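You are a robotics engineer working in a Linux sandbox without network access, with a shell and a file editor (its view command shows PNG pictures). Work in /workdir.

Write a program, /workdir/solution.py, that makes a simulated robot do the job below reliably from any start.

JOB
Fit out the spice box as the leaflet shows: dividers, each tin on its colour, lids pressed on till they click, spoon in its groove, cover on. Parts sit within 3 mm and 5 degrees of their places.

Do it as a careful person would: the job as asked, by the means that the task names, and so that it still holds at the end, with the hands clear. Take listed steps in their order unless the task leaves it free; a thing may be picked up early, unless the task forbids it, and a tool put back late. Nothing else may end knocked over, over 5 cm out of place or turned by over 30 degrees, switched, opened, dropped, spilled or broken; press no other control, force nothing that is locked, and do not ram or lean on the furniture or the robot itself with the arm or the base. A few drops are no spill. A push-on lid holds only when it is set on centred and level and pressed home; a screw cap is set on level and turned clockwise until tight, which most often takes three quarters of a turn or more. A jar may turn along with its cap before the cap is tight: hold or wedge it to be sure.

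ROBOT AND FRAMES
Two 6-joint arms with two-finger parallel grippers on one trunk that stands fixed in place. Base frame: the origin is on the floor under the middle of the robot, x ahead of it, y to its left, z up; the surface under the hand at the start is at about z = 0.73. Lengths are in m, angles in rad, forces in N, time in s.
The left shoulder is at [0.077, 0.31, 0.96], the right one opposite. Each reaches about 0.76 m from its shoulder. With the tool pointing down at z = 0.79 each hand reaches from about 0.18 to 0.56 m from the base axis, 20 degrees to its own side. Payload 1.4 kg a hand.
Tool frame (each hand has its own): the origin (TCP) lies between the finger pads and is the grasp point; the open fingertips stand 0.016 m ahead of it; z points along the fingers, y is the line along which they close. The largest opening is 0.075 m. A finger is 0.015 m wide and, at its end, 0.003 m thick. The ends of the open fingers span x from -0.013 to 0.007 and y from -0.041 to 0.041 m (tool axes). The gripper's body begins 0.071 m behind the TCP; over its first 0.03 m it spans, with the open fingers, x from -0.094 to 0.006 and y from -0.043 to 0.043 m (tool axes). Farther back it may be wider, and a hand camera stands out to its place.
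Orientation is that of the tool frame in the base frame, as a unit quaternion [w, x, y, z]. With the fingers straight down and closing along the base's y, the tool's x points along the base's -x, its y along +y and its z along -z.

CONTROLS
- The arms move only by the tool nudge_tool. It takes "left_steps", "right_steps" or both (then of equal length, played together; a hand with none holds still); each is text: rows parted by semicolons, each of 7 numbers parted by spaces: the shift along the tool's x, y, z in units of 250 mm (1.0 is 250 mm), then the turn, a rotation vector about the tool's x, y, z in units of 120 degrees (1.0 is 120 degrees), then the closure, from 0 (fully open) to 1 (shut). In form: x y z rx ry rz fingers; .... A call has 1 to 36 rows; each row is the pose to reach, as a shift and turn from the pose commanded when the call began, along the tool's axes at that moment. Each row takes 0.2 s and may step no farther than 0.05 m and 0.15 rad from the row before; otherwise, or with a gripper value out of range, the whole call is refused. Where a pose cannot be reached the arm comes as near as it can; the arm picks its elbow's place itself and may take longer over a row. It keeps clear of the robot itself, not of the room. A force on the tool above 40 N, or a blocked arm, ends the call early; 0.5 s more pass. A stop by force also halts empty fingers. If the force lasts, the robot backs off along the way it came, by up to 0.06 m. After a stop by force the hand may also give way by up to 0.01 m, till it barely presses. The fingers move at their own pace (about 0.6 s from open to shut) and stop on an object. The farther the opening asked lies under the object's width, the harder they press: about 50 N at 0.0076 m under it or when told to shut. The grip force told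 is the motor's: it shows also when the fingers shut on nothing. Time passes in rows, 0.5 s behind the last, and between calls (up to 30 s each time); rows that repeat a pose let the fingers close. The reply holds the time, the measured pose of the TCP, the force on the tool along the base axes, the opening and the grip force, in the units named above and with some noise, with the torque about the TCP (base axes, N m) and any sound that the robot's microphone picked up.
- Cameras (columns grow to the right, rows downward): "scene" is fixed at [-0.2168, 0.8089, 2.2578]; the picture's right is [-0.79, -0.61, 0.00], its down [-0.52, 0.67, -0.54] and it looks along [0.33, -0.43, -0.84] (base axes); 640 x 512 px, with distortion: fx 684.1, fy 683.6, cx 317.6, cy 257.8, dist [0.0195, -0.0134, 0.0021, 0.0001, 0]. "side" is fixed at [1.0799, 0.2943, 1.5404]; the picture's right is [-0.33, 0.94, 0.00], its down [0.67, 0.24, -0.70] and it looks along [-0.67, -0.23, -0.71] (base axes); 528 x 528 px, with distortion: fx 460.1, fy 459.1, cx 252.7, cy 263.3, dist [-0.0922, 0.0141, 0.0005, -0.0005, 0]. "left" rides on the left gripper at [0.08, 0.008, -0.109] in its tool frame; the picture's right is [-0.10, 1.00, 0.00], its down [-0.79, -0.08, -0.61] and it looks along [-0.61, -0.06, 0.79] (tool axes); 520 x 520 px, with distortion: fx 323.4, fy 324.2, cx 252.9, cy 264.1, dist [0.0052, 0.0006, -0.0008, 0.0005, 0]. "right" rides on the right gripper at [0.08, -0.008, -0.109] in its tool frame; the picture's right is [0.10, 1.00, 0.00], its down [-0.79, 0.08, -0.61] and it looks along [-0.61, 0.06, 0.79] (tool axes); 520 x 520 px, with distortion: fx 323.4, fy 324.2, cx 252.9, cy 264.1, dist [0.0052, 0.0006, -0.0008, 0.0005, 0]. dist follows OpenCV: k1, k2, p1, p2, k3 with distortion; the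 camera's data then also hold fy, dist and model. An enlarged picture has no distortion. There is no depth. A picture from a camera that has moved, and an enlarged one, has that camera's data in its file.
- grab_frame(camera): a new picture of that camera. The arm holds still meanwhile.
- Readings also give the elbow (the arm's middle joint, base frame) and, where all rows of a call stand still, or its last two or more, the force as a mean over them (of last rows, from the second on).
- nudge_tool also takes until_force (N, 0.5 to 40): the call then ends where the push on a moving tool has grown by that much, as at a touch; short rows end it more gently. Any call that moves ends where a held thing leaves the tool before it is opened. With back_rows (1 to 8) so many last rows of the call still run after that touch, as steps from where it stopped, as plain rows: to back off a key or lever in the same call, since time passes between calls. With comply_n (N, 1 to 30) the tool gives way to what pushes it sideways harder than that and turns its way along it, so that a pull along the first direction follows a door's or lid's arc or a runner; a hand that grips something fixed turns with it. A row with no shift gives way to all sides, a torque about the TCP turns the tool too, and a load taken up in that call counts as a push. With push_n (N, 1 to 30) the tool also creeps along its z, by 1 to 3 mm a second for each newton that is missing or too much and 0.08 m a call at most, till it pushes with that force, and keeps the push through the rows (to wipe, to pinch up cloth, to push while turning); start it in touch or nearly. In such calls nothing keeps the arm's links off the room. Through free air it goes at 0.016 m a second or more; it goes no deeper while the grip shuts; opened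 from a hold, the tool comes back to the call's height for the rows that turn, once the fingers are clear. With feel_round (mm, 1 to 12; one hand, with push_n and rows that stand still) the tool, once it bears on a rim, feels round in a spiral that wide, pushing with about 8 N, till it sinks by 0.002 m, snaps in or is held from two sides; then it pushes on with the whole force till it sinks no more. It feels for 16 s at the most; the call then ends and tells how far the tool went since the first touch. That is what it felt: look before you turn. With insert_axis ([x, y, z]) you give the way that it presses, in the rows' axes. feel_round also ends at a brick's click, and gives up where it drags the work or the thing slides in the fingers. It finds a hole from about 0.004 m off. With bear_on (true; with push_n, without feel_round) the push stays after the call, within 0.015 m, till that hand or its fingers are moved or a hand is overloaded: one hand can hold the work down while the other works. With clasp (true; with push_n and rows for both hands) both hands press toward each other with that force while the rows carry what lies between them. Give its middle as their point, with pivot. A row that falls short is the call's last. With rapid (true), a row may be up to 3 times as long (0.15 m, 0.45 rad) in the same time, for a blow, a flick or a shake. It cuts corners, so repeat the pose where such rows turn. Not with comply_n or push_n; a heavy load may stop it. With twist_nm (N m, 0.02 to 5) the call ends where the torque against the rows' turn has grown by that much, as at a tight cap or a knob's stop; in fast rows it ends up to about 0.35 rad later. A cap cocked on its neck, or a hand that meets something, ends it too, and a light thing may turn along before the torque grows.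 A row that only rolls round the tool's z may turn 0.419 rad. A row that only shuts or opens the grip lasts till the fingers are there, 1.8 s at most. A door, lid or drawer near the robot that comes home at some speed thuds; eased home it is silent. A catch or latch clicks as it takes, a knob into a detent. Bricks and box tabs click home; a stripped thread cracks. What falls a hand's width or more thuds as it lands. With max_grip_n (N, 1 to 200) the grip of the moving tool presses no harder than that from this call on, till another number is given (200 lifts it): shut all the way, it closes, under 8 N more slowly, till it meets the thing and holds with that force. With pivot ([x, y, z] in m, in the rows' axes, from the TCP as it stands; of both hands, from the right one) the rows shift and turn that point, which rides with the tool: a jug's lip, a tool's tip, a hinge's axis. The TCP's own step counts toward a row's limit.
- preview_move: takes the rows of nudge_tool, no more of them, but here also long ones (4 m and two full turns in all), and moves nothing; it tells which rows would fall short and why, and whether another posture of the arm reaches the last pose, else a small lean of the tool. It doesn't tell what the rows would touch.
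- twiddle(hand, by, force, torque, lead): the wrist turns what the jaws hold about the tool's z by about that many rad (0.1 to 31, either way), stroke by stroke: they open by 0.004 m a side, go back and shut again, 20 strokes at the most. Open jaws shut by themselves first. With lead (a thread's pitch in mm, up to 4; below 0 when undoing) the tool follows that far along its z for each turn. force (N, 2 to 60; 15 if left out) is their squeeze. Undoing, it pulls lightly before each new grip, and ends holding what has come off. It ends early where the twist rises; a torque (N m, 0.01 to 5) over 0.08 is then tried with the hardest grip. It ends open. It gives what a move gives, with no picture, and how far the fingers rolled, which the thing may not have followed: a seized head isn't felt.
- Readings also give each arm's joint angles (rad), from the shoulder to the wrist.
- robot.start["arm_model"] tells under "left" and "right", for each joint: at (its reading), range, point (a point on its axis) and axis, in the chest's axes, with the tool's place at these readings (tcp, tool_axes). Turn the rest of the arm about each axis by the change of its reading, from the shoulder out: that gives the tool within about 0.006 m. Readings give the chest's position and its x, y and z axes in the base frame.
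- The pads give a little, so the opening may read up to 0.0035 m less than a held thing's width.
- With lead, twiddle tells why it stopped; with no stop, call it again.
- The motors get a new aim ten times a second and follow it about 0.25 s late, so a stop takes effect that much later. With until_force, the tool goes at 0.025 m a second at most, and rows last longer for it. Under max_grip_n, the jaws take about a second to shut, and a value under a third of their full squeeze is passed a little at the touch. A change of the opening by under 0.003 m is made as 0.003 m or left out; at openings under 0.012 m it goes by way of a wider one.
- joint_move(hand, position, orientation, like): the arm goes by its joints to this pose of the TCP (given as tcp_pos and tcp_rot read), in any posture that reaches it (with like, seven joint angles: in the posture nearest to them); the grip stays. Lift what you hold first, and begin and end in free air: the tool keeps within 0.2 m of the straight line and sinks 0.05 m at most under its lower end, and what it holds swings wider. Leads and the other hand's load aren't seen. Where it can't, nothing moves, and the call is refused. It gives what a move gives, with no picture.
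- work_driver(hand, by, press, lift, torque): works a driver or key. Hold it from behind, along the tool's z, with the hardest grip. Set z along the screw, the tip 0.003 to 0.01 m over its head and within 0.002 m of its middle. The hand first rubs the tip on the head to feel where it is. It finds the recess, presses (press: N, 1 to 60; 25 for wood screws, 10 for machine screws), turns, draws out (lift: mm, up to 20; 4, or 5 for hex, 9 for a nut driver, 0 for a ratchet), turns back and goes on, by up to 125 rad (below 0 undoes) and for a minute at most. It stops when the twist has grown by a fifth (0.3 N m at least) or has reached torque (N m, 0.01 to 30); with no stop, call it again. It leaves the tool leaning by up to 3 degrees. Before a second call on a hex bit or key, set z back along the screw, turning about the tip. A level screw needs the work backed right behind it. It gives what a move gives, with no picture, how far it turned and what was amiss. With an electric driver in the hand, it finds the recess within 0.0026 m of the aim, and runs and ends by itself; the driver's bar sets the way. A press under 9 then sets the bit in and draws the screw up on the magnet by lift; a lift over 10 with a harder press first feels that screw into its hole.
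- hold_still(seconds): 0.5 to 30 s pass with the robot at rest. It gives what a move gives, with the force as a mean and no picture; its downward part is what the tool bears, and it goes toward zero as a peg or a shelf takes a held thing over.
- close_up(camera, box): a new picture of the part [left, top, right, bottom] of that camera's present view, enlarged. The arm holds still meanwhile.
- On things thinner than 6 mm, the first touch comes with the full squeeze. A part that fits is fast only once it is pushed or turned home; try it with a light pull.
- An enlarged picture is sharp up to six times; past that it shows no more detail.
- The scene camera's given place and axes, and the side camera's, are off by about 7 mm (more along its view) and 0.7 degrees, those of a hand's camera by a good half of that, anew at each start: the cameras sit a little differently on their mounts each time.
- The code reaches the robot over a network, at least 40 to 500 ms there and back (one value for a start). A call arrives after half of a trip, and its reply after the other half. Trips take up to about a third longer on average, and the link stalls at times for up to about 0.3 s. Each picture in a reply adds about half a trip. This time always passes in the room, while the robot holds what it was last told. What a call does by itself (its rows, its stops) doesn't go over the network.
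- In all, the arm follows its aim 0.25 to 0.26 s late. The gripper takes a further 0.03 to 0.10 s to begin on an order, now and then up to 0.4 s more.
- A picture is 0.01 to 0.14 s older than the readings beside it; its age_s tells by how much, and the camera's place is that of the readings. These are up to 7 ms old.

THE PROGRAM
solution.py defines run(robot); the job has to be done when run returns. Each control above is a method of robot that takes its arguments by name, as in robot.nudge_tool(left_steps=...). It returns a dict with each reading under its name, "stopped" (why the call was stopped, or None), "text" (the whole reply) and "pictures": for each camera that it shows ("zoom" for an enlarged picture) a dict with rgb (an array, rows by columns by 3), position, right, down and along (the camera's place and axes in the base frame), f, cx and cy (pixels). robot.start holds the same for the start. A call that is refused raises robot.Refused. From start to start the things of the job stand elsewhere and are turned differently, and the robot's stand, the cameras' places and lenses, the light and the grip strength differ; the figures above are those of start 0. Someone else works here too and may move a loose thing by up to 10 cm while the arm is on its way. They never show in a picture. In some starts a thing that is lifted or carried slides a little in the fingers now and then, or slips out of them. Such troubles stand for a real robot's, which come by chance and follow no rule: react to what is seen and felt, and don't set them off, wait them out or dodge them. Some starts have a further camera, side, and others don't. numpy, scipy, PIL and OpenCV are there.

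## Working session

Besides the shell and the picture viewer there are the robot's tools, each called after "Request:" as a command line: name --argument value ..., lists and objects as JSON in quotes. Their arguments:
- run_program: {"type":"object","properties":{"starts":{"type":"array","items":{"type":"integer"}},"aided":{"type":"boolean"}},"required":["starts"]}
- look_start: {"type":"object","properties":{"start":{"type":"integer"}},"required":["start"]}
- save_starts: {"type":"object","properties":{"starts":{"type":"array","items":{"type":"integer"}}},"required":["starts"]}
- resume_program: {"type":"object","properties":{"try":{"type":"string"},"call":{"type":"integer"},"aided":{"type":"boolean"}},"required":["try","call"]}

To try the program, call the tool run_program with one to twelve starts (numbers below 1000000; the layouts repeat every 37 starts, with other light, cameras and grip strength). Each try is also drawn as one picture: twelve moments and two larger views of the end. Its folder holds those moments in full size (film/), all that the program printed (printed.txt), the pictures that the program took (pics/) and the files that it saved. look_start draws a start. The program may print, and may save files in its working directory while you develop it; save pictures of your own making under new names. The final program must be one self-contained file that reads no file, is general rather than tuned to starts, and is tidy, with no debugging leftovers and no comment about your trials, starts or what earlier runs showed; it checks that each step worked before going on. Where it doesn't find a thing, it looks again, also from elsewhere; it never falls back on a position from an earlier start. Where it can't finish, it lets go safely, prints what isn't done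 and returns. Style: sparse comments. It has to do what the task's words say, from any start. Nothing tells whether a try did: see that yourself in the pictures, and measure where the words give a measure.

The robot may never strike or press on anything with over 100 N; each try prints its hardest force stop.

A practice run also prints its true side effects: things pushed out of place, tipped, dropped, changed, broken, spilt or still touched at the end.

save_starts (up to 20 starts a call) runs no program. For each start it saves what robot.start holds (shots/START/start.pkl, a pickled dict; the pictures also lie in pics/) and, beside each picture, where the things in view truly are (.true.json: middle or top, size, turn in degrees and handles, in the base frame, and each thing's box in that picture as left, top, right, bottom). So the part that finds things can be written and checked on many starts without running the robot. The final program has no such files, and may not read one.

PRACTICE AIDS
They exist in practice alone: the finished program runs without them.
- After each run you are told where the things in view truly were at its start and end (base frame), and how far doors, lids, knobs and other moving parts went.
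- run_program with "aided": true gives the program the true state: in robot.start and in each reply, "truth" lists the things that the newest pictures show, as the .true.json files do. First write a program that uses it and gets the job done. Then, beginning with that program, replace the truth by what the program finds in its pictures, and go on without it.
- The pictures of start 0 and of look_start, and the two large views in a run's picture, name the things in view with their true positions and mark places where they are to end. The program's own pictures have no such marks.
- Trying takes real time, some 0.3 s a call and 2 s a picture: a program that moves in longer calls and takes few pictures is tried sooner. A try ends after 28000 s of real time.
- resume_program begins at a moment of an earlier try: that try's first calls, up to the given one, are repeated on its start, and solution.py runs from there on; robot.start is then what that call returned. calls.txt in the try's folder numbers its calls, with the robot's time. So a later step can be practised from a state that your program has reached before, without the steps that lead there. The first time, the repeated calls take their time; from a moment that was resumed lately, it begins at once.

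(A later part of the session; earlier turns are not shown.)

```bash
cd /workdir && sed -n 1,400p src/job.py
```

```text
from calib import *  #dev
from grasps import *  #dev
from plan0 import *  #dev
from devkit import mm, note, snap  #dev

SAFE = TABLE + 0.17
RELAY = 1.2
RIM = 0.007
FINE = (0.002, 0.0012, 0.0008)
# How far the box may be from where a picture should have it: the spread, and the range to search.
ELSEWHERE = [0.01, 0.01, 0.004, 0.012, 0.012, 0.05], [0.01, 0.01, 0, 0, 0, 0.05]
NUDGED = [0.004, 0.004, 0.0004, 0.003, 0.003, 0.03], [0.006, 0.006, 0, 0, 0, 0.04]
ASKEW = [0.01, 0.01, 0.01, 0.01, 0.01, 0.02], [0.012, 0.012, 0, 0, 0, 0.02]
STEADY = [0.001, 0.001, 0.0015, 0.003, 0.003, 0.003], [0.003, 0.003, 0.003, 0, 0, 0]


def aloft(T):
    """T, moved up to the safe height and out from the robot's plate."""
    return frame(np.maximum(T[:3, 3], [0.25, -1, SAFE]), T[:3, :3])


def seated(X):
    """Whether the cover, at this pose from its seat, is down all round."""
    return X[2, 3] < 0.0025 and tilt_of(X) < 0.014


class Job:
    def __init__(self, robot):
        self.link = Link(robot)
        self.arms = [Arm(self.link, name) for name in ("left", "right")]
        self.world = World()
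        self.bare = np.zeros((0, 2))
        self.trip = None
        for thing in self.world.parts:
            thing.grasps = grasps_for(thing)

    def other(self, arm):
        return self.arms[arm is self.arms[0]]

    # Looking round

    def survey(self):
        """Look over the table with both hands, learn the arms' errors from the box, and find the things."""
        world, views, sightings = self.world, [], []

        def look(arm):
            view = arm.look()
            views.append(view)
            fit = sight_box(view)
            if fit:
                sightings.append((view, inv(view.T) @ fit.T, fit.info))
            return view

        def adjust():
            if not sightings:
                raise Trouble("the box was not found")
            view, seen, _ = max(sightings, key=lambda s: s[2][2, 2])
            T = view.T @ seen
            world.box.put(calibrate(self.arms, sightings, flat(*T[:2, 3], TABLE + FLOOR, yaw_of(T)))[0])
            for view in views:
                view.arm.place(view)

        def tour(arm, poses):
            seen = []
            for T in poses:
                try:
                    arm.move(T, rest=3)
                    seen.append(look(arm))
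                except Trouble:
                    arm.slide(UP * 0.02)
                    arm.sync()
            return seen

        for arm in self.arms:
            find_mount(arm, [look(arm)])
        with contextlib.suppress(Trouble):
            self.arms[1].move(park_pose(self.arms[1]))
        for arm in self.arms:
            arm.closure = 1.0
            tour(arm, [survey_pose(arm, *pose) for pose in SURVEY[arm.name]])
            adjust()
            arm.closure = 0.0
            find_mount(arm, tour(arm, calibration_poses(arm, world.box.T[:3, 3], 4)))
            self.park(arm)
        adjust()
        world.find_room(views)
        plan = Plan(views)
        for thing in [world.cover, world.rack, *sorted(world.tins, key=lambda t: t.colour == "black"),
                      *world.lids, world.spoon]:
            world.locate(thing, plan)
        note("survey", [f"{t.name[:3]}{t.sure * 100:.0f}" for t in world.things if hasattr(t, "sure")])  #dev
        self.bare = plan.bare()

    def find(self, thing):
        """Look for a thing anew: first round where it was last, then all over the table."""
        world, views = self.world, []
        centres = [] if thing.last is None else [thing.last]
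        centres += [np.array([x, y, TABLE]) for x, y in SEARCH]
        for k, centre in enumerate(centres):
            arm = self.nearest_arm(centre)
            arm.closure, arm.skew = 1.0, np.eye(4)
            self.park(self.other(arm))
            for T in lookouts(world, arm, centre):
                self.travel(arm, T)
                views.append(arm.look())
            near = k == 0 and thing.last is not None
            area = np.repeat(centre[:2], 2) + [-0.14, 0.14, -0.14, 0.14] if near else AREA
            sure = world.locate(thing, Plan(views, area)) if views else 0
            note(" find", thing.name, k, len(views), "%.2f" % sure, "c", self.link.robot.count())  #dev
            if sure:
                return
        raise Trouble(f"the {thing.name} was not found")

    # Moving about

    def park(self, arm):
        """Take an arm out of the way; what it holds stays upright."""
        arm.skew, T = np.eye(4), park_pose(arm)
        if arm.holding:
            now = arm.true(arm.aim)
            turn = np.arctan2(*(T[:2, 3] - arm.chain.base)[::-1]) - np.arctan2(*(now[:2, 3] - arm.chain.base)[::-1])
            T = arm.nearest(frame(T[:3, 3] + [0.03, 0, -0.05], rot(UP * turn) @ now[:3, :3]))
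        if np.linalg.norm(arm.true(arm.aim)[:3, 3] - T[:3, 3]) > 0.02:
            self.travel(arm, T)

    def watch(self, arm):
        """Have an idle arm look at the box from its own side."""
        T = watch_pose(arm, self.world.box.T[:3, 3])
        if np.linalg.norm(untwist(inv(arm.true(arm.aim)) @ T)) > 0.08:
            arm.closure, arm.skew = 0.0, np.eye(4)
            self.travel(arm, T)

    def travel(self, arm, T):
        """To T by way of the safe height, round the leaflet."""
        start = arm.true(arm.aim)
        path = arm.route(start, T)
        if np.linalg.norm(T[:2, 3] - start[:2, 3]) > 0.04 or np.linalg.norm(untwist(inv(start) @ T)[3:]) > 0.3:
            A, B = (arm.nearest(aloft(P)) for P in (start, T))
            level = arm.route(A, B)
            for pull in (0.0, 0.04, 0.08, 0.12, 0.16):
                bow = np.sin(np.pi * np.arange(1, len(level)) / len(level)) ** 0.5
                path = [arm.nearest(aloft(flat(-pull * b, 0) @ P)) for b, P in zip(bow, level[:-1])] + [B]
                if min(self.world.headroom(P) for P in path) > min(0.015, *map(self.world.headroom, (A, B))) - 0.002:
                    break
            path = arm.route(start, A) + path + arm.route(B, T)
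        arm.follow(path + [T] * 2)
        arm.sync()
        if np.linalg.norm(arm.pose()[:3, 3] - T[:3, 3]) > 0.025:
            raise Trouble(f"the {arm.name} arm does not get to its place")

    # Planning

    def efforts(self, thing, T, tight, before=(None, None)):
        return [efforts(self.world, arm, thing, thing.grasps, T, tight, b) for arm, b in zip(self.arms, before)]

    def cheapest(self, thing, picks, places, care=1.0):
        return min((Trip(arm, thing, thing.grasps, a, b, care) for arm, a, b in zip(self.arms, picks, places)),
                   key=lambda t: t.cost)

    def nearest_arm(self, point):
        return min((arm for arm in self.arms if not arm.holding), key=lambda a: np.linalg.norm(a.chain.base - point[:2]))

    def plan(self, thing, errand=None):
        """The next trip: to the thing's seat or its errand, or to a spot on the table from where that is easier."""
        world, box = self.world, self.world.box
        inside = thing.kind != "cover" and np.linalg.norm(world.offset(thing)[:3, 3]) < 0.009
        picks, places = self.efforts(thing, thing.T, inside), self.efforts(thing, box.T @ thing.seat, True)
        if errand:
            places = [[best_stroke(world, arm, errand, g.T)[:2] if g.T[0, 3] < -0.05 and g.T[0, 2] > 0.6 else (np.inf, None)
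                       for g in thing.grasps] for arm in self.arms]
        trip = self.cheapest(thing, picks, picks if inside else places)
        trip.final, trip.inside, trip.errand, total = True, inside, errand, trip.cost
        if total > RELAY + 0.2 and thing.kind != "divider" and not inside:
            for spot in self.spots(thing):
                rest = RELAY + self.cheapest(thing, self.efforts(thing, spot, False, places), places).cost
                if rest < total:
                    first = self.cheapest(thing, picks, self.efforts(thing, spot, True, picks), 0.4)
                    if first.cost + rest < total:
                        trip, total = first, first.cost + rest
        far = not np.isfinite(total) or trip.grasp.lean > 0.6 and thing.tries > 3
        if thing.kind == "lid" and far and not inside and not world.spoon.done:
            if world.spoon.T is None:
                self.find(world.spoon)
            with contextlib.suppress(Trouble):
                return self.plan(world.spoon, thing)
        if not np.isfinite(trip.cost):
            raise Trouble(f"the {thing.name} is out of reach")
        turn = yaw_of(inv(box.T @ thing.seat) @ trip.target)
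        if len(thing.symmetry) < 3:
            turn = min(thing.symmetry, key=lambda yaw: abs(wrap(yaw - turn)))
        trip.box, trip.seat = box, thing.seat @ flat(0, 0, 0, turn)
        return trip

    def spots(self, thing):
        """Free places on the table where a thing can be put down, handy for both arms."""
        world = self.world
        xy = lattice((0.2, -0.25), (0.55, 0.45), 0.01)
        bare = cKDTree(self.bare)
        xy = xy[[bare.query(p + disc(thing.radius + 0.006, 0.008))[0].max() < 0.005 for p in xy]]
        gap = world.distance(np.column_stack([xy, np.full(len(xy), TABLE + 0.004)]), world.others(thing))
        xy, chosen = xy[gap > thing.radius + 0.02], []
        for wish in ((0.33, 0.02), (0.38, -0.06), (0.33, 0.12), (0.42, 0.0)) if len(xy) else ():
            p = xy[np.argmin(np.linalg.norm(xy - wish, axis=1))]
            if all(np.linalg.norm(p - c) > 0.02 for c in chosen):
                chosen.append(p)
        return [flat(*p, TABLE, yaw) for p in chosen for yaw in (turns(6) if len(thing.symmetry) < 3 else [0])]

    def pair_lids(self):
        """Give each tin the lid that is easiest to bring to it."""
        world = self.world
        seats = [tin.seat @ flat(0, 0, NECK) for tin in world.tins]
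        places = [self.efforts(world.lids[0], world.box.T @ seat, True) for seat in seats]
        costs = np.zeros((len(seats), len(seats)))
        for i, lid in enumerate(world.lids):
            if lid.T is not None:
                picks = self.efforts(lid, lid.T, False)
                costs[i] = [min(self.cheapest(lid, picks, p).cost, 4) for p in places]
        for lid, k in zip(world.lids, linear_sum_assignment(costs)[1]):
            lid.tin, lid.seat, lid.name = world.tins[k], seats[k], f"lid of the {world.tins[k].name}"
        world.parts[9:15] = sorted(world.lids, key=lambda lid: 1 if lid.T is None else lid.T[0, 3])

    # Taking and leaving

    def sight(self, trip, within, views=()):
        """Place anew the thing that the hand is about to take; returns the tool's pose for the grasp."""
        world, thing = self.world, trip.thing
        view, turn = trip.arm.look(), inv(thing.stand(thing.T)) @ trip.source
        if thing in world.rack.riders and within > 0.01:
            fit = world.fit(world.rack, world.rack.T, view, 0.02)
            note(" rack %.2f/%d" % (fit.support, fit.count), mm(untwist(inv(world.rack.T) @ fit.T)))  #dev
            if fit.support < 0.5:
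                raise Missing(world.rack)
            world.rack.put(fit.T)
        if thing.kind == "divider":
            fit = Fit([view], thing.shape, thing.T, [0.002, 0.001, 0.0005, 0.003, 0.002, 0.005],
                      world.around(thing, thing.T), [0.003, 0.002, 0, 0, 0, 0], (0.002, 0.001))
        elif views:
            fit = world.fit(thing, thing.T, view, 0.018)
            note(" one %.2f/%d" % (fit.support, fit.count), mm(untwist(inv(thing.T) @ fit.T)))  #dev
            fit = Fit([view, *views], thing.shape, upright(fit.T, True), [0.01, 0.01, 0.01, 0.2, 0.2, 0.1],
                      world.around(thing, thing.T), [0.01, 0, 0.013, 0, 0.27, 0])
        else:
            fit = world.fit(thing, thing.T, view, within)
        note(" seen %.2f/%d" % (fit.support, fit.count), mm(untwist(inv(thing.T) @ fit.T)), "z %.1f" % ((fit.T[2, 3] - TABLE) * 1e3), "c", self.link.robot.count())  #dev
        snap(self, [fit])  #dev
        if fit.support < 0.4:
            raise Missing(thing)
        thing.put(fit.T)
        trip.source = thing.stand(thing.T) @ turn
        return trip.source @ trip.grasp.T

    def side_views(self, arm, T):
        """Pictures from both sides of the tool's pose T, which tell how high a thing lies."""
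        views = []
        for side in (0.05, -0.05):
            P = raised(T @ flat(0, side), 0.03)
            points, room = hand_points(0.02)
            if arm.reaches(P) and self.world.clearance(apply(P, points), room) > 0.01:
                self.travel(arm, P) if not views else arm.move(P, 0.02, 3)
                views.append(arm.look())
        return views

    def opening(self, trip, T):
        """As wide an opening as is of use and fits between the things around."""
        for opening in np.linspace(trip.grasp.wide, trip.grasp.loose, 4):
            P, room = hand_points(round(opening, 4))
            if self.world.clearance(apply(T, P), room, trip.thing) > 0.002:
                break
        return opening

    def approach(self, trip):
        """Bring the fingers to their place at the thing, looking twice on the way."""
        arm, T, mate = trip.arm, trip.source @ trip.grasp.T, self.other(trip.arm)
        if min(np.linalg.norm(mate.pose()[:2, 3] - P[:2, 3]) for P in (T, trip.target)) < 0.27 or mate.pose()[2, 3] < 0.96:
            self.park(mate)
        height = max(0.03, TABLE + 0.075 - T[2, 3])
        arm.closure, arm.skew = 1 - self.opening(trip, T) / OPEN, np.eye(4)
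        over = arm.nearest(raised(T, height))
        views = self.side_views(arm, over) if trip.thing.kind == "spoon" and not trip.inside else []
        arm.move(over, 0.02, 3) if views else self.travel(arm, over)
        arm.descend(raised(self.sight(trip, 0.012, views), -0.002), height - 0.006)
        T = self.sight(trip, 0.004)
        note(" down", "%.1f" % ((arm.pose() - T)[2, 3] * 1e3), arm.reading("wrist_force"))  #dev
        high = apply(arm.pose(), TIP)[2] > max(apply(T, TIP)[2] + 0.003, TABLE + 0.008)
        if trip.thing.kind == "spoon" and not trip.inside and high and arm.reading("wrist_force")[2] > 8:
            raise Trouble("a finger stands on something beside the spoon")
        n = self.link.robot.count()  #dev
        miss = arm.trim(T, [0, 0, 0.01], 0.0013 if trip.grasp.width else 0.002, 0.0015)
        note(" trim", self.link.robot.count() - n, mm(miss))  #dev
        return T, miss

    def draw(self, arm, thing, hold):
        """Draw a thing nearer over the table, with the shut fingers or with what they hold."""
        cost, T, legs = best_stroke(self.world, arm, thing, hold)
        note(" draw", thing.name, arm.name, "cost %.2f" % cost, "r %.3f" % arm.span(thing.T), None if legs is None else legs[-1] * 1e3)  #dev
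        if not np.isfinite(cost):
            raise Trouble(f"the {thing.name} cannot be drawn nearer")
        trip = Trip(arm, thing, [Grasp(inv(thing.T) @ T)], [(cost, thing.T)], [(0, frame(legs[-1]) @ thing.T)])
        self.trip = self.trip or trip
        self.approach(trip)
        def peek(tag):  #dev
            if thing.kind != "lid": return  #dev
            view = arm.look(); fit = self.world.fit(thing, thing.T, view, 0.025); thing.put(thing.stand(fit.T))  #dev
            sp = Fit([view], self.world.spoon.shape, arm.pose() @ inv(hold), [1e-5] * 6); snap(self, [sp, fit])  #dev
            note("  peek", tag, "%.2f" % fit.support, "lid in spoon frame", (hold @ inv(arm.pose()) @ fit.T)[:3, 3] * 1e3, "moved", mm(untwist(inv(T0) @ fit.T)), "c", self.link.robot.count())  #dev
        T0 = thing.T; peek("down")  #dev
        start, tip, lead, way = arm.true(arm.aim), apply(arm.pose(), TIP), np.zeros(3), unit(legs[-1])
        for k, shift in enumerate([*legs, *[legs[-1]] * 3]):
            arm.move(frame(shift + lead) @ start, 0.003, 0)
            miss = tip + shift - apply(arm.pose(), TIP)
            note("   miss", miss * 1e3, arm.reading("wrist_force"))  #dev
            if k >= len(legs) - 1 and miss @ way < 0.003:
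                break
            lead += 0.7 * np.clip(miss, [-0.012, -0.012, -0.004], [0.012, 0.012, 0.004])
        thing.put(frame(legs[-1] * .85) @ thing.T); peek("end"); thing.put(T0)  #dev
        arm.move(frame(-0.005 * way) @ arm.pose(), rest=1)
        arm.move(raised(arm.pose(), 0.05), 0.008)
        thing.put(frame(legs[-1] - 0.008 * way) @ thing.T)
        self.world.lose(thing)

    def draw_box(self):
        """Draw the box a little nearer if it stands at the end of the arms' reach."""
        world, box = self.world, self.world.box
        places = [self.efforts(d, box.T @ d.seat, True) for d in world.dividers]
        if max(self.cheapest(d, p, p).cost for d, p in zip(world.dividers, places)) > 4:
            self.draw(self.nearest_arm(box.T[:3, 3]), box, np.eye(4))

    def rake(self, trip):
        """Rake a lid that lies out of reach nearer with the spoon, and put the spoon down again."""
        lid, trip.errand, trip.faults = trip.errand, None, 3
        self.draw(trip.arm, lid, inv(trip.held))
        self.shed(trip)

    def pick(self, trip):
        world, arm, thing, grasp = self.world, trip.arm, trip.thing, trip.grasp
        T, miss = self.approach(trip)
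        push = arm.reading("wrist_force")[2]
        if np.hypot(*miss[:2]) > 0.005 or miss[2] < (-0.002 if push > 18 else -0.006):
            raise Trouble(f"the fingers do not get to the {thing.name}")
        if thing.kind == "spoon" and push < 10 and apply(T, TIP)[2] < TABLE + 0.005:
            arm.slide(-UP * (0.003 + max(-miss[2], 0)), 0.001)
        trip.held = inv(arm.pose()) @ trip.source
        trip.held[1, 3] = 0
        arm.grip(0)
        note(" grip", arm.reading("opening"), arm.reading("grip_force"))  #dev
        if abs(arm.reading("opening") + 0.001 - grasp.width) > 0.0035:
            arm.grip(self.opening(trip, T))
            raise Missing(thing)
        if thing.kind in ("tin", "lid") and not trip.inside:
            self.bare = np.vstack([self.bare, disc(0.035, 0.004) + thing.T[:2, 3]])
        world.take(thing)
        arm.holding = max(grasp.width - 0.005, 0.0015)
        if not trip.inside:
            arm.slide(UP * 0.02, 0.005)

    def let_go(self, trip):
        arm, T = trip.arm, trip.arm.pose()
        trip.thing.put(T @ trip.held)
        arm.holding = 0
        arm.grip(self.opening(trip, T))
        arm.slide(UP * max(0.035, TABLE + 0.095 - T[2, 3]), 0.006)
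        arm.sync()

    def put_down(self, trip):
        arm, thing = trip.arm, trip.thing
        goal, arm.skew = trip.target @ inv(trip.held), np.eye(4)
        self.travel(arm, arm.nearest(raised(goal, 0.055)))
        arm.descend(raised(goal, -0.004), 0.03)
        self.let_go(trip)
        thing.put(flat(*thing.T[:2, 3], TABLE, yaw_of(thing.T)))

    def shed(self, trip):
        """Put the held thing down on the table, where it was taken if there is no better spot."""
        ways = [(efforts(self.world, trip.arm, trip.thing, [trip.grasp], spot, True)[0]) for spot in self.spots(trip.thing)]
        trip.target = min(ways + [(9, trip.source)], key=lambda way: way[0])[1]
        self.put_down(trip)

    # Watching the work in the box

    def overview(self, trip):
        """A picture of the box from the hand that watches."""
        arm = trip.arm
        view = self.other(arm).zoom(apply(self.world.box.T, lattice((-0.105, -0.11, -0.01), (0.105, 0.075, 0.06), 0.1)))
        for part in gripper_parts(arm.reading("opening")):
            view.block(apply(arm.pose(), part), 0.005)
        return view

    def see_box(self, trip, view, sigma, search):
        """The box's pose according to this view."""
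        world, box, tin = self.world, self.world.box, trip.thing.tin
        scene = world.scene(*box.load(tin))
        if trip.arm.holding:
            scene.append((trip.thing.shape, trip.arm.pose() @ trip.held))
        fit = Fit([view], box.outline(tin), box.T, sigma, scene, search)
        self.said += " %.2f/%d " % (fit.support, fit.count) + mm(untwist(inv(box.T) @ fit.T))  #dev
        self.debug.append(fit)  #dev
        if fit.support < 0.3:
            note(self.said); snap(self, self.debug)  #dev
            raise Missing(box)
        return fit.T
```

```bash
cd /workdir && sed -n 400,760p src/job.py; cat src/main.py
```

```text
        return fit.T

    def align(self, view, seen, lasting):
        """Set a view right in which the box was seen at this pose."""
        shift = self.world.box.T @ inv(seen)
        view.T, view.tool = shift @ view.T, shift @ view.tool
        if lasting:
            view.arm.skew = shift @ view.arm.skew

    def views(self, trip, anew=False):
        """A picture from the working hand and one from the other, each set right by the box.

        At first the working hand tells where the box stands; after that the still one tells how it moves.
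        """
        self.said, self.debug = "", []  #dev
        box, own, far = self.world.box, trip.arm.look(), self.overview(trip)
        first, second = (own, far) if anew else (far, own)
        seen = self.see_box(trip, first, *(ELSEWHERE if anew else NUDGED))
        box.put(upright(frame(np.r_[seen[:2, 3], box.T[2, 3]], seen[:3, :3])))
        self.align(first, seen, anew)
        self.align(second, self.see_box(trip, second, *(ASKEW if anew else STEADY)), True)
        trip.views = own, far
        return own, far

    def see_cover(self, trip):
        """The cover's pose from its seat; the box, which it hides, is taken to stand still."""
        arm, cover, view = trip.arm, trip.thing, self.overview(trip)
        T = arm.pose() @ trip.held if arm.holding else cover.T
        fit = max((Fit([view], cover.shape, T, [0.01] * 3 + [0.03] * 3, search=search)
                   for search in ([0.012, 0.012, 0, 0, 0, 0.03], [0.004, 0.004, 0.005, 0.05, 0.05, 0])), key=lambda f: f.count)
        X = inv(self.world.box.T @ trip.seat) @ fit.T
        snap(self, [fit])  #dev
        note("  obs", mm(untwist(X)), "| %.2f/%d" % (fit.support, fit.count), mm(untwist(inv(T) @ fit.T)), "| F", arm.reading("wrist_force")[2], "c", self.link.robot.count())  #dev
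        if fit.support < 0.5:
            raise Missing(cover)
        trip.held, trip.views = inv(arm.pose()) @ fit.T, [view]
        return X

    def observe(self, trip, anew=False):
        """The held thing's pose from its seat."""
        world, thing = self.world, trip.thing
        if thing is world.cover:
            return self.see_cover(trip)
        views = self.views(trip, anew)
        long, fits = len(thing.symmetry) < 3, []
        for slip, wide in [(0, 1), (0, 3)] + [(x, 2) for x in (0.012, -0.012, 0.024, -0.024, 0.036, -0.036) if long]:
            tool = inv(trip.held @ flat(slip, 0))
            pinch = flat(*apply(tool, [0, 0, 0.005]), np.arctan2(-tool[0, 1], tool[1, 1]))
            fits.append(Fit(views, thing.shape, views[0].tool @ inv(tool), [0.004, 0.0006, 0.004, 0.006, 0.06, 0.005],
                            world.scene(), np.array([0.003, 0, 0.005, 0, 0.08, 0]) * wide, FINE, 0.03, pinch))
            if fits[-1].support > (0.65 if long else 0.45):
                break
        fit = max(fits, key=lambda f: f.support)
        trip.held = inv(views[0].tool) @ fit.T
        X = inv(world.box.T @ trip.seat) @ fit.T
        snap(self, self.debug + [fit])  #dev
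        note("  obs", mm(untwist(X)), "| %.2f/%d" % (fit.support, fit.count), mm(untwist(trip.grasp.T @ trip.held)), "|" + self.said, "| F", trip.arm.reading("wrist_force")[2], "c", self.link.robot.count())  #dev
        self.record(trip, "obs", X, fit)  #dev
        return X

    def record(self, trip, tag, X, fit):  #dev
        import pickle  #dev
        pickle.dump((tag, self.link.robot.count(), trip.thing.name, trip.arm.name, trip.seat, X, self.world.box.T, fit.support, [(v.T, v.tool) for v in trip.views], {t.name: (inv(self.world.box.T) @ t.T, t.done) for t in self.world.box.load()[1:]}), open("rec.pkl", "ab"))  #dev

    def refit(self, trip, thing):
        """Place anew a tin or a lid that stands in the box."""
        world = self.world
        scene = world.scene(thing, thing.tin)
        if trip.arm.holding:
            scene.append((trip.thing.shape, trip.views[0].tool @ trip.held))
        fit = Fit(trip.views, thing.shape, thing.T, [0.002, 0.002, 0.0005, 0.002, 0.002, 0.001], scene,
                  [0.003, 0.003, 0, 0, 0, 0], FINE, 0.03)
        if fit.count > 40 and fit.support > 0.45:
            world.stow(thing, frame(np.r_[fit.T[:2, 3], thing.T[2, 3]], thing.T[:3, :3]))
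        self.said += " %.2f/%d:%.1f,%.1f" % (fit.support, fit.count, *(world.offset(thing)[:2, 3] * 1000))  #dev

    def check(self, trip):
        """See where the thing has come to rest, and whether the tins still stand in their places."""
        world, thing = self.world, trip.thing
        if thing is world.cover:
            X = self.see_cover(trip)
            world.stow(thing, world.box.T @ trip.seat @ X)
            thing.done = seated(X) and world.placed(thing)
            return
        guess = inv(world.box.T) @ thing.T
        views = self.views(trip)
        fit = Fit(views, thing.shape, world.box.T @ guess,
                  [0.005, 0.005, 0.005, 0.03, 0.03, 0.05 if len(thing.symmetry) < 3 else 0.001],
                  world.scene(thing), [0.004, 0.004, 0.004, 0, 0, 0], FINE, 0.03)
        X = inv(world.box.T @ trip.seat) @ fit.T
        snap(self, self.debug + [fit])  #dev
        note("  rests", mm(untwist(X)), "| %.2f/%d" % (fit.support, fit.count), "|" + self.said, "c", self.link.robot.count())  #dev
        self.record(trip, "rests", X, fit)  #dev
        if fit.support < 0.25:
            raise Missing(thing)
        level = X[2, 3] < 0.002 and tilt_of(X) < 0.06
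        thing.fast = thing.fast and X[2, 3] < 0.004
        world.stow(thing, world.box.T @ trip.seat @ (flat(*X[:2, 3], 0, yaw_of(X)) if level else X))
        thing.done = level and world.placed(thing) and (thing.kind != "lid" or thing.fast)
        self.said = "   others"  #dev
        for tin in world.tins:
            top = tin.load()[-1]
            if top.done and top is not thing and tin is not thing.tin:
                self.refit(trip, top)
                top.done = world.placed(top)
        note(self.said)  #dev

    # Setting things in

    def hover(self, trip, height):
        if not trip.inside:
            self.travel(trip.arm, trip.arm.nearest(trip.goal(height)))
        self.watch(self.other(trip.arm))
        trip.bias = np.zeros(3)
        return self.observe(trip, True)

    def sway(self, trip, X, rows, sizes):
        """Bring the held thing slowly toward a pose from its seat, while the wrist sways it."""
        arm = trip.arm
        way = untwist(inv(arm.aim) @ arm.order(trip.goal(0, frame(trip.bias) @ X)))
        arm.wiggle([arm.aim @ twist(way * min(1, k / (rows - 4))) for k in range(1, rows + 1)],
                   trip.held[:3, 3], trip.box.T @ trip.seat, sizes)
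        return self.observe(trip)

    def lower(self, trip, X, rows=14, sizes=(0.003, 0.003, 0.012)):
        """Sway down to a pose in free air, and learn how far the arm trails."""
        seen = self.sway(trip, X, rows, sizes)
        trip.bias -= [0.7, 0.7, 0.9] * np.clip(seen[:3, 3] - X[:3, 3], -0.006, 0.006)
        trip.bias = np.clip(trip.bias, [-0.008, -0.008, -0.005], 0.008)
        return seen

    def settle(self, trip, X):
        """From X, bring the held thing or the fingertips onto its seat or just over it, as near the middle as may be."""
        for attempt in range(7):
            least = max(-apply(inv(trip.held), FINGER[2:5])[:, 2].min(), 0)
            gap = X[2, 3] - least
            near = np.hypot(*X[:2, 3]) < 0.0013 + 0.0002 * attempt and abs(yaw_of(X)) < 0.04
            if gap < 0.002 and near or gap > 0.007 and attempt > 1 or attempt == 6:
                break
            if gap < 0.005:
                trip.arm.slide(UP * (trip.goal(least + 0.006)[2, 3] - trip.arm.true(trip.arm.aim)[2, 3]), 0.003)
            X = self.lower(trip, flat(0, 0, least + 0.0004))
        if gap > 0.004:
            raise Trouble(f"the {trip.thing.name} does not go down onto its seat")

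    def set_divider(self, trip):
        arm, half, bias = trip.arm, trip.thing.radius, np.zeros(3)
        X = self.hover(trip, 0.05)
        if not trip.inside:
            arm.descend(trip.goal(0.031), 0.012)
            X = self.observe(trip)
        for step in range(14):
            target, foot = trip.box.T @ trip.seat, trip.held[:3, 3]
            ends = X[2, 3] + half * X[2, 0] * np.array([-1, 1])
            if ends.max() < 0.0012:
                return
            if ends.max() < 0.0268:
                way = untwist(inv(arm.aim) @ arm.order(trip.goal(max(X[2, 3] - 0.012, -0.005))))
                arm.wiggle([arm.aim @ twist(way * min(1, k / 9)) for k in range(1, 13)], foot, target, [0.002, 0.002, 0.012])
            else:
                bias -= 0.6 * np.r_[X[:2, 3], yaw_of(X)]
                pitch = np.clip(untwist(X)[4], -0.02, 0.02) * (ends.min() < 0.0265)
                T = trip.goal(0.029 - half * abs(pitch), flat(*bias[:2], 0, bias[2]) @ frame(R=rot([0, pitch, 0])))
                arm.wiggle([arm.order(raised(arm.lag(T), -0.007 * min(1, k / 24))) for k in range(1, 31)],
                           foot, target, [0.0025, 0.005, 0.026])
            X = self.observe(trip)
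        raise Trouble(f"the {trip.thing.name} does not go into its slots")

    def set_tin(self, trip):
        X = self.hover(trip, 0.06)
        if not trip.inside:
            self.lower(trip, flat(0, 0, 0.036))
            X = self.lower(trip, flat(0, 0, 0.008), 18)
        self.settle(trip, X)

    def hook(self, trip):
        """Tip the lid a little, so that its low edge finds its way round the tin's neck."""
        arm, tin, seat = trip.arm, trip.thing.tin, trip.box.T @ trip.seat
        inward = np.r_[seat[:2, :2].T @ unit(arm.chain.base - seat[:2, 3]), 0]
        tilt = frame(R=rot(0.07 * np.cross(UP, inward)))
        for attempt in range(5):
            self.refit(trip, tin)
            note("   tin", self.said.split()[-1])  #dev
            over = flat(*(inv(trip.box.T @ trip.seat) @ tin.T)[:2, 3]) @ frame(0.0012 * inward) @ tilt
            arm.move(trip.goal(0.02, over), 0.01, 0)
            self.lower(trip, raised(over, 0.011), 14, (0.004, 0.004, 0))
            X = self.sway(trip, raised(over, 0.003), 28, (0.004, 0.004, 0))
            if X[2, 3] < RIM - 0.0014:
                return
            arm.slide(UP * 0.025)
            self.observe(trip)
        raise Trouble(f"the {trip.thing.name} does not go on")

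    def press(self, trip, limit):
        """Press straight down on the held thing until it clicks, then ease off."""
        arm, force = trip.arm, 0
        rest = arm.aim
        for more in (10, 7, 4, 3, 3, 3, 3, 3):
            arm.send([arm.pressing(rest, trip.held[:3, 3], force + more * k / 6) for k in range(1, 7)])
            force += more
            note("  push", force, arm.reading("wrist_force"), self.link.sounds)  #dev
            if self.clicked() or np.linalg.norm(arm.reading("wrist_force")) > limit:
                break
        arm.send([arm.pressing(rest, trip.held[:3, 3], f) for f in np.linspace(force, 0, 12)])

    def clicked(self):
        return "snap" in self.link.sounds or "click" in self.link.sounds

    def pull(self, trip):
        """Lift the lid a little, and see whether its tin comes along."""
        tin = trip.thing.tin
        self.lower(trip, flat(0, 0, 0.011))
        lid = trip.views[0].tool @ trip.held
        scene = self.world.scene(tin) + [(trip.thing.shape, lid)]
        along, left = (Fit(trip.views, tin.shape, T, [0.002, 0.002, 0.0005, 0.01, 0.01, 0.001], scene,
                           [0.003, 0.003, 0, 0, 0, 0], (0.001, 0.0008), 0.03) for T in (lid @ flat(0, 0, -NECK), tin.T))
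        note("   pull %.2f/%d %.2f/%d" % (along.support, along.count, left.support, left.count))  #dev
        return along.support > left.support

    def set_lid(self, trip):
        lid = trip.thing
        X = self.hover(trip, 0.04)
        self.link.sounds = ""
        if X[2, 3] > RIM - 0.0014 and not lid.fast:
            self.hook(trip)
        for limit in () if lid.fast else (28, 32):
            if not self.clicked():
                self.sway(trip, flat(0, 0, 0.001), 16, (0.004, 0.004, 0))
                self.press(trip, limit)
        lid.fast = lid.fast or self.clicked() or self.pull(trip)
        if not lid.fast:
            raise Trouble(f"the {lid.name} does not click")
        if self.link.sounds: self.pull(trip)  #dev
        self.settle(trip, self.observe(trip))

    def set_spoon(self, trip):
        X = self.hover(trip, 0.06)
        if not trip.inside:
            self.lower(trip, flat(0, 0, 0.026))
            X = self.lower(trip, flat(0, 0, 0.012))
        self.settle(trip, X)

    def set_cover(self, trip):
        """Hook one corner of the cover over the box's lip, draw it against the lip, and let the rest down."""
        arm, mate, box = trip.arm, self.other(trip.arm), self.world.box
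        if np.linalg.norm(arm.pose()[:2, 3] - box.T[:2, 3]) < 0.15:
            self.park(arm)
        self.watch(mate)
        self.said, self.debug = "", []  #dev
        view = self.overview(trip)
        self.align(view, self.see_box(trip, view, ASKEW[0], ASKEW[1]), True)
        self.hover(trip, 0.06)
        self.see_box(trip, trip.views[0], [0.001] * 3 + [0.002] * 3, None)
        note("  box", self.said)  #dev
        for corner in np.array([[1, 1, 0], [-1, 1, 0]] * 2) @ trip.seat[:3, :3]:
            tilt = frame(R=rot(0.06 * np.cross(UP, corner)))
            for height in (0.042, 0.026):
                self.lower(trip, frame(0.003 * corner + UP * height) @ tilt)
            for height in (0.0085, 0.005, 0.002):
                X = self.sway(trip, frame(0.003 * corner + UP * height) @ tilt, 14, (0.002, 0.002, 0.008))
                if apply(X, corner * [0.0995, 0.08775, 0])[2] < 0.0045:
                    break
            self.sway(trip, frame(-0.006 * corner + UP * height) @ tilt, 14, (0.002, 0.002, 0.012))
            X = self.sway(trip, frame(-0.005 * corner + UP * 0.001), 30, (0.002, 0.002, 0.015))
            if not seated(X):
                X = self.sway(trip, frame(-0.002 * corner - UP * 0.001), 20, (0.004, 0.004, 0.02))
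            if seated(X):
                return
            arm.slide(UP * 0.03)
            self.observe(trip)
        raise Trouble("the cover does not go on")

    # The job

    def step(self, thing):
        """One trip with a thing, or the rest of it."""
        world = self.world
        for lost in (world.box, world.rack if thing in world.rack.riders else thing):
            if lost.T is None and not (lost is thing and self.holding()):
                self.find(lost)
        if not self.holding():
            self.trip = None
            self.trip = trip = self.plan(thing)
            note(trip.thing.name, trip.arm.name, "inside" if trip.inside else "rake" if trip.errand else "final" if trip.final else "relay", "cost %.2f lean %.0f" % (trip.cost, np.degrees(trip.grasp.lean)), "bend %.2f %.2f" % tuple(trip.arm.chain.bend(trip.arm.posture(T @ trip.grasp.T)) for T in (trip.source, trip.target)), "t", self.link.last["t"], "call", self.link.robot.count())  #dev
            self.pick(trip)
        trip, thing = self.trip, self.trip.thing
        if trip.errand:
            return self.rake(trip)
        if not trip.final:
            return self.put_down(trip)
        if trip.faults > 2 and not (trip.inside or thing.fast or thing.kind == "divider"):
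            return self.shed(trip)
        getattr(self, "set_" + thing.kind)(trip)
        self.let_go(trip)
        self.check(trip)

    def holding(self):
        return any(arm.holding for arm in self.arms)

    def recover(self, trouble):
        """Draw the working hand back after something has gone wrong."""
        trip = self.trip
        if isinstance(trouble, Missing):
            self.world.lose(trouble.thing)
        if trip is None:
            return
        arm = trip.arm
        trip.faults += 1
        if not arm.holding:
            self.world.mishaps.append(trip.source @ trip.grasp.T)
        if arm.holding and arm.reading("opening") < arm.holding:
            trip.thing.put(arm.pose() @ trip.held)
            self.world.lose(trip.thing)
            arm.holding = 0
        for _ in range(4) if not trip.inside or not arm.holding else ():
            try:
                arm.slide(UP * np.clip(TABLE + 0.13 - arm.pose()[2, 3], 0.002, 0.1), 0.005)
                return arm.sync()
            except Trouble:
                continue

    def leave(self):
        """Set down whatever is still held, and take both hands clear."""
        if self.holding():
            with contextlib.suppress(Trouble):
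                self.shed(self.trip)
        for arm in self.arms:
            with contextlib.suppress(Trouble):
                self.park(arm)

    def work(self):
        world = self.world
        try:
            if world.box.tries: raise StopIteration  #dev
            world.box.tries = 1  #dev
            self.draw_box()
        except StopIteration: pass  #dev
        except Trouble as trouble:
            self.recover(trouble)
        while world.todo():
            thing = world.todo()[0]
            if self.holding():
                thing = self.trip.thing
            if thing.kind == "lid" and thing.tin is None:
                self.pair_lids()
            thing.tries += 1
            if thing.tries > 14:
                raise Trouble(f"the {thing.name} could not be put in its place")
            try:
                self.step(thing)
            except Trouble as trouble:
                note("TROUBLE", trouble, "c", self.link.robot.count())  #dev
                self.recover(trouble)
                if thing.kind == "lid" and self.trip is None:
                    world.parts[9:15] = sorted(world.parts[9:15], key=lambda lid: lid is thing)
            self.after(thing)  #dev
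from job import *  #dev


def run(robot):
    job = Job(robot)
    try:
        job.survey()
        job.work()
    except Trouble as trouble:
        print(f"Stopped: {trouble}.")
    finally:
        job.leave()
    left = [thing.name for thing in job.world.todo()]
    print("Not done: " + ", ".join(left) + "." if left else "The spice box is fitted out and covered.")
```

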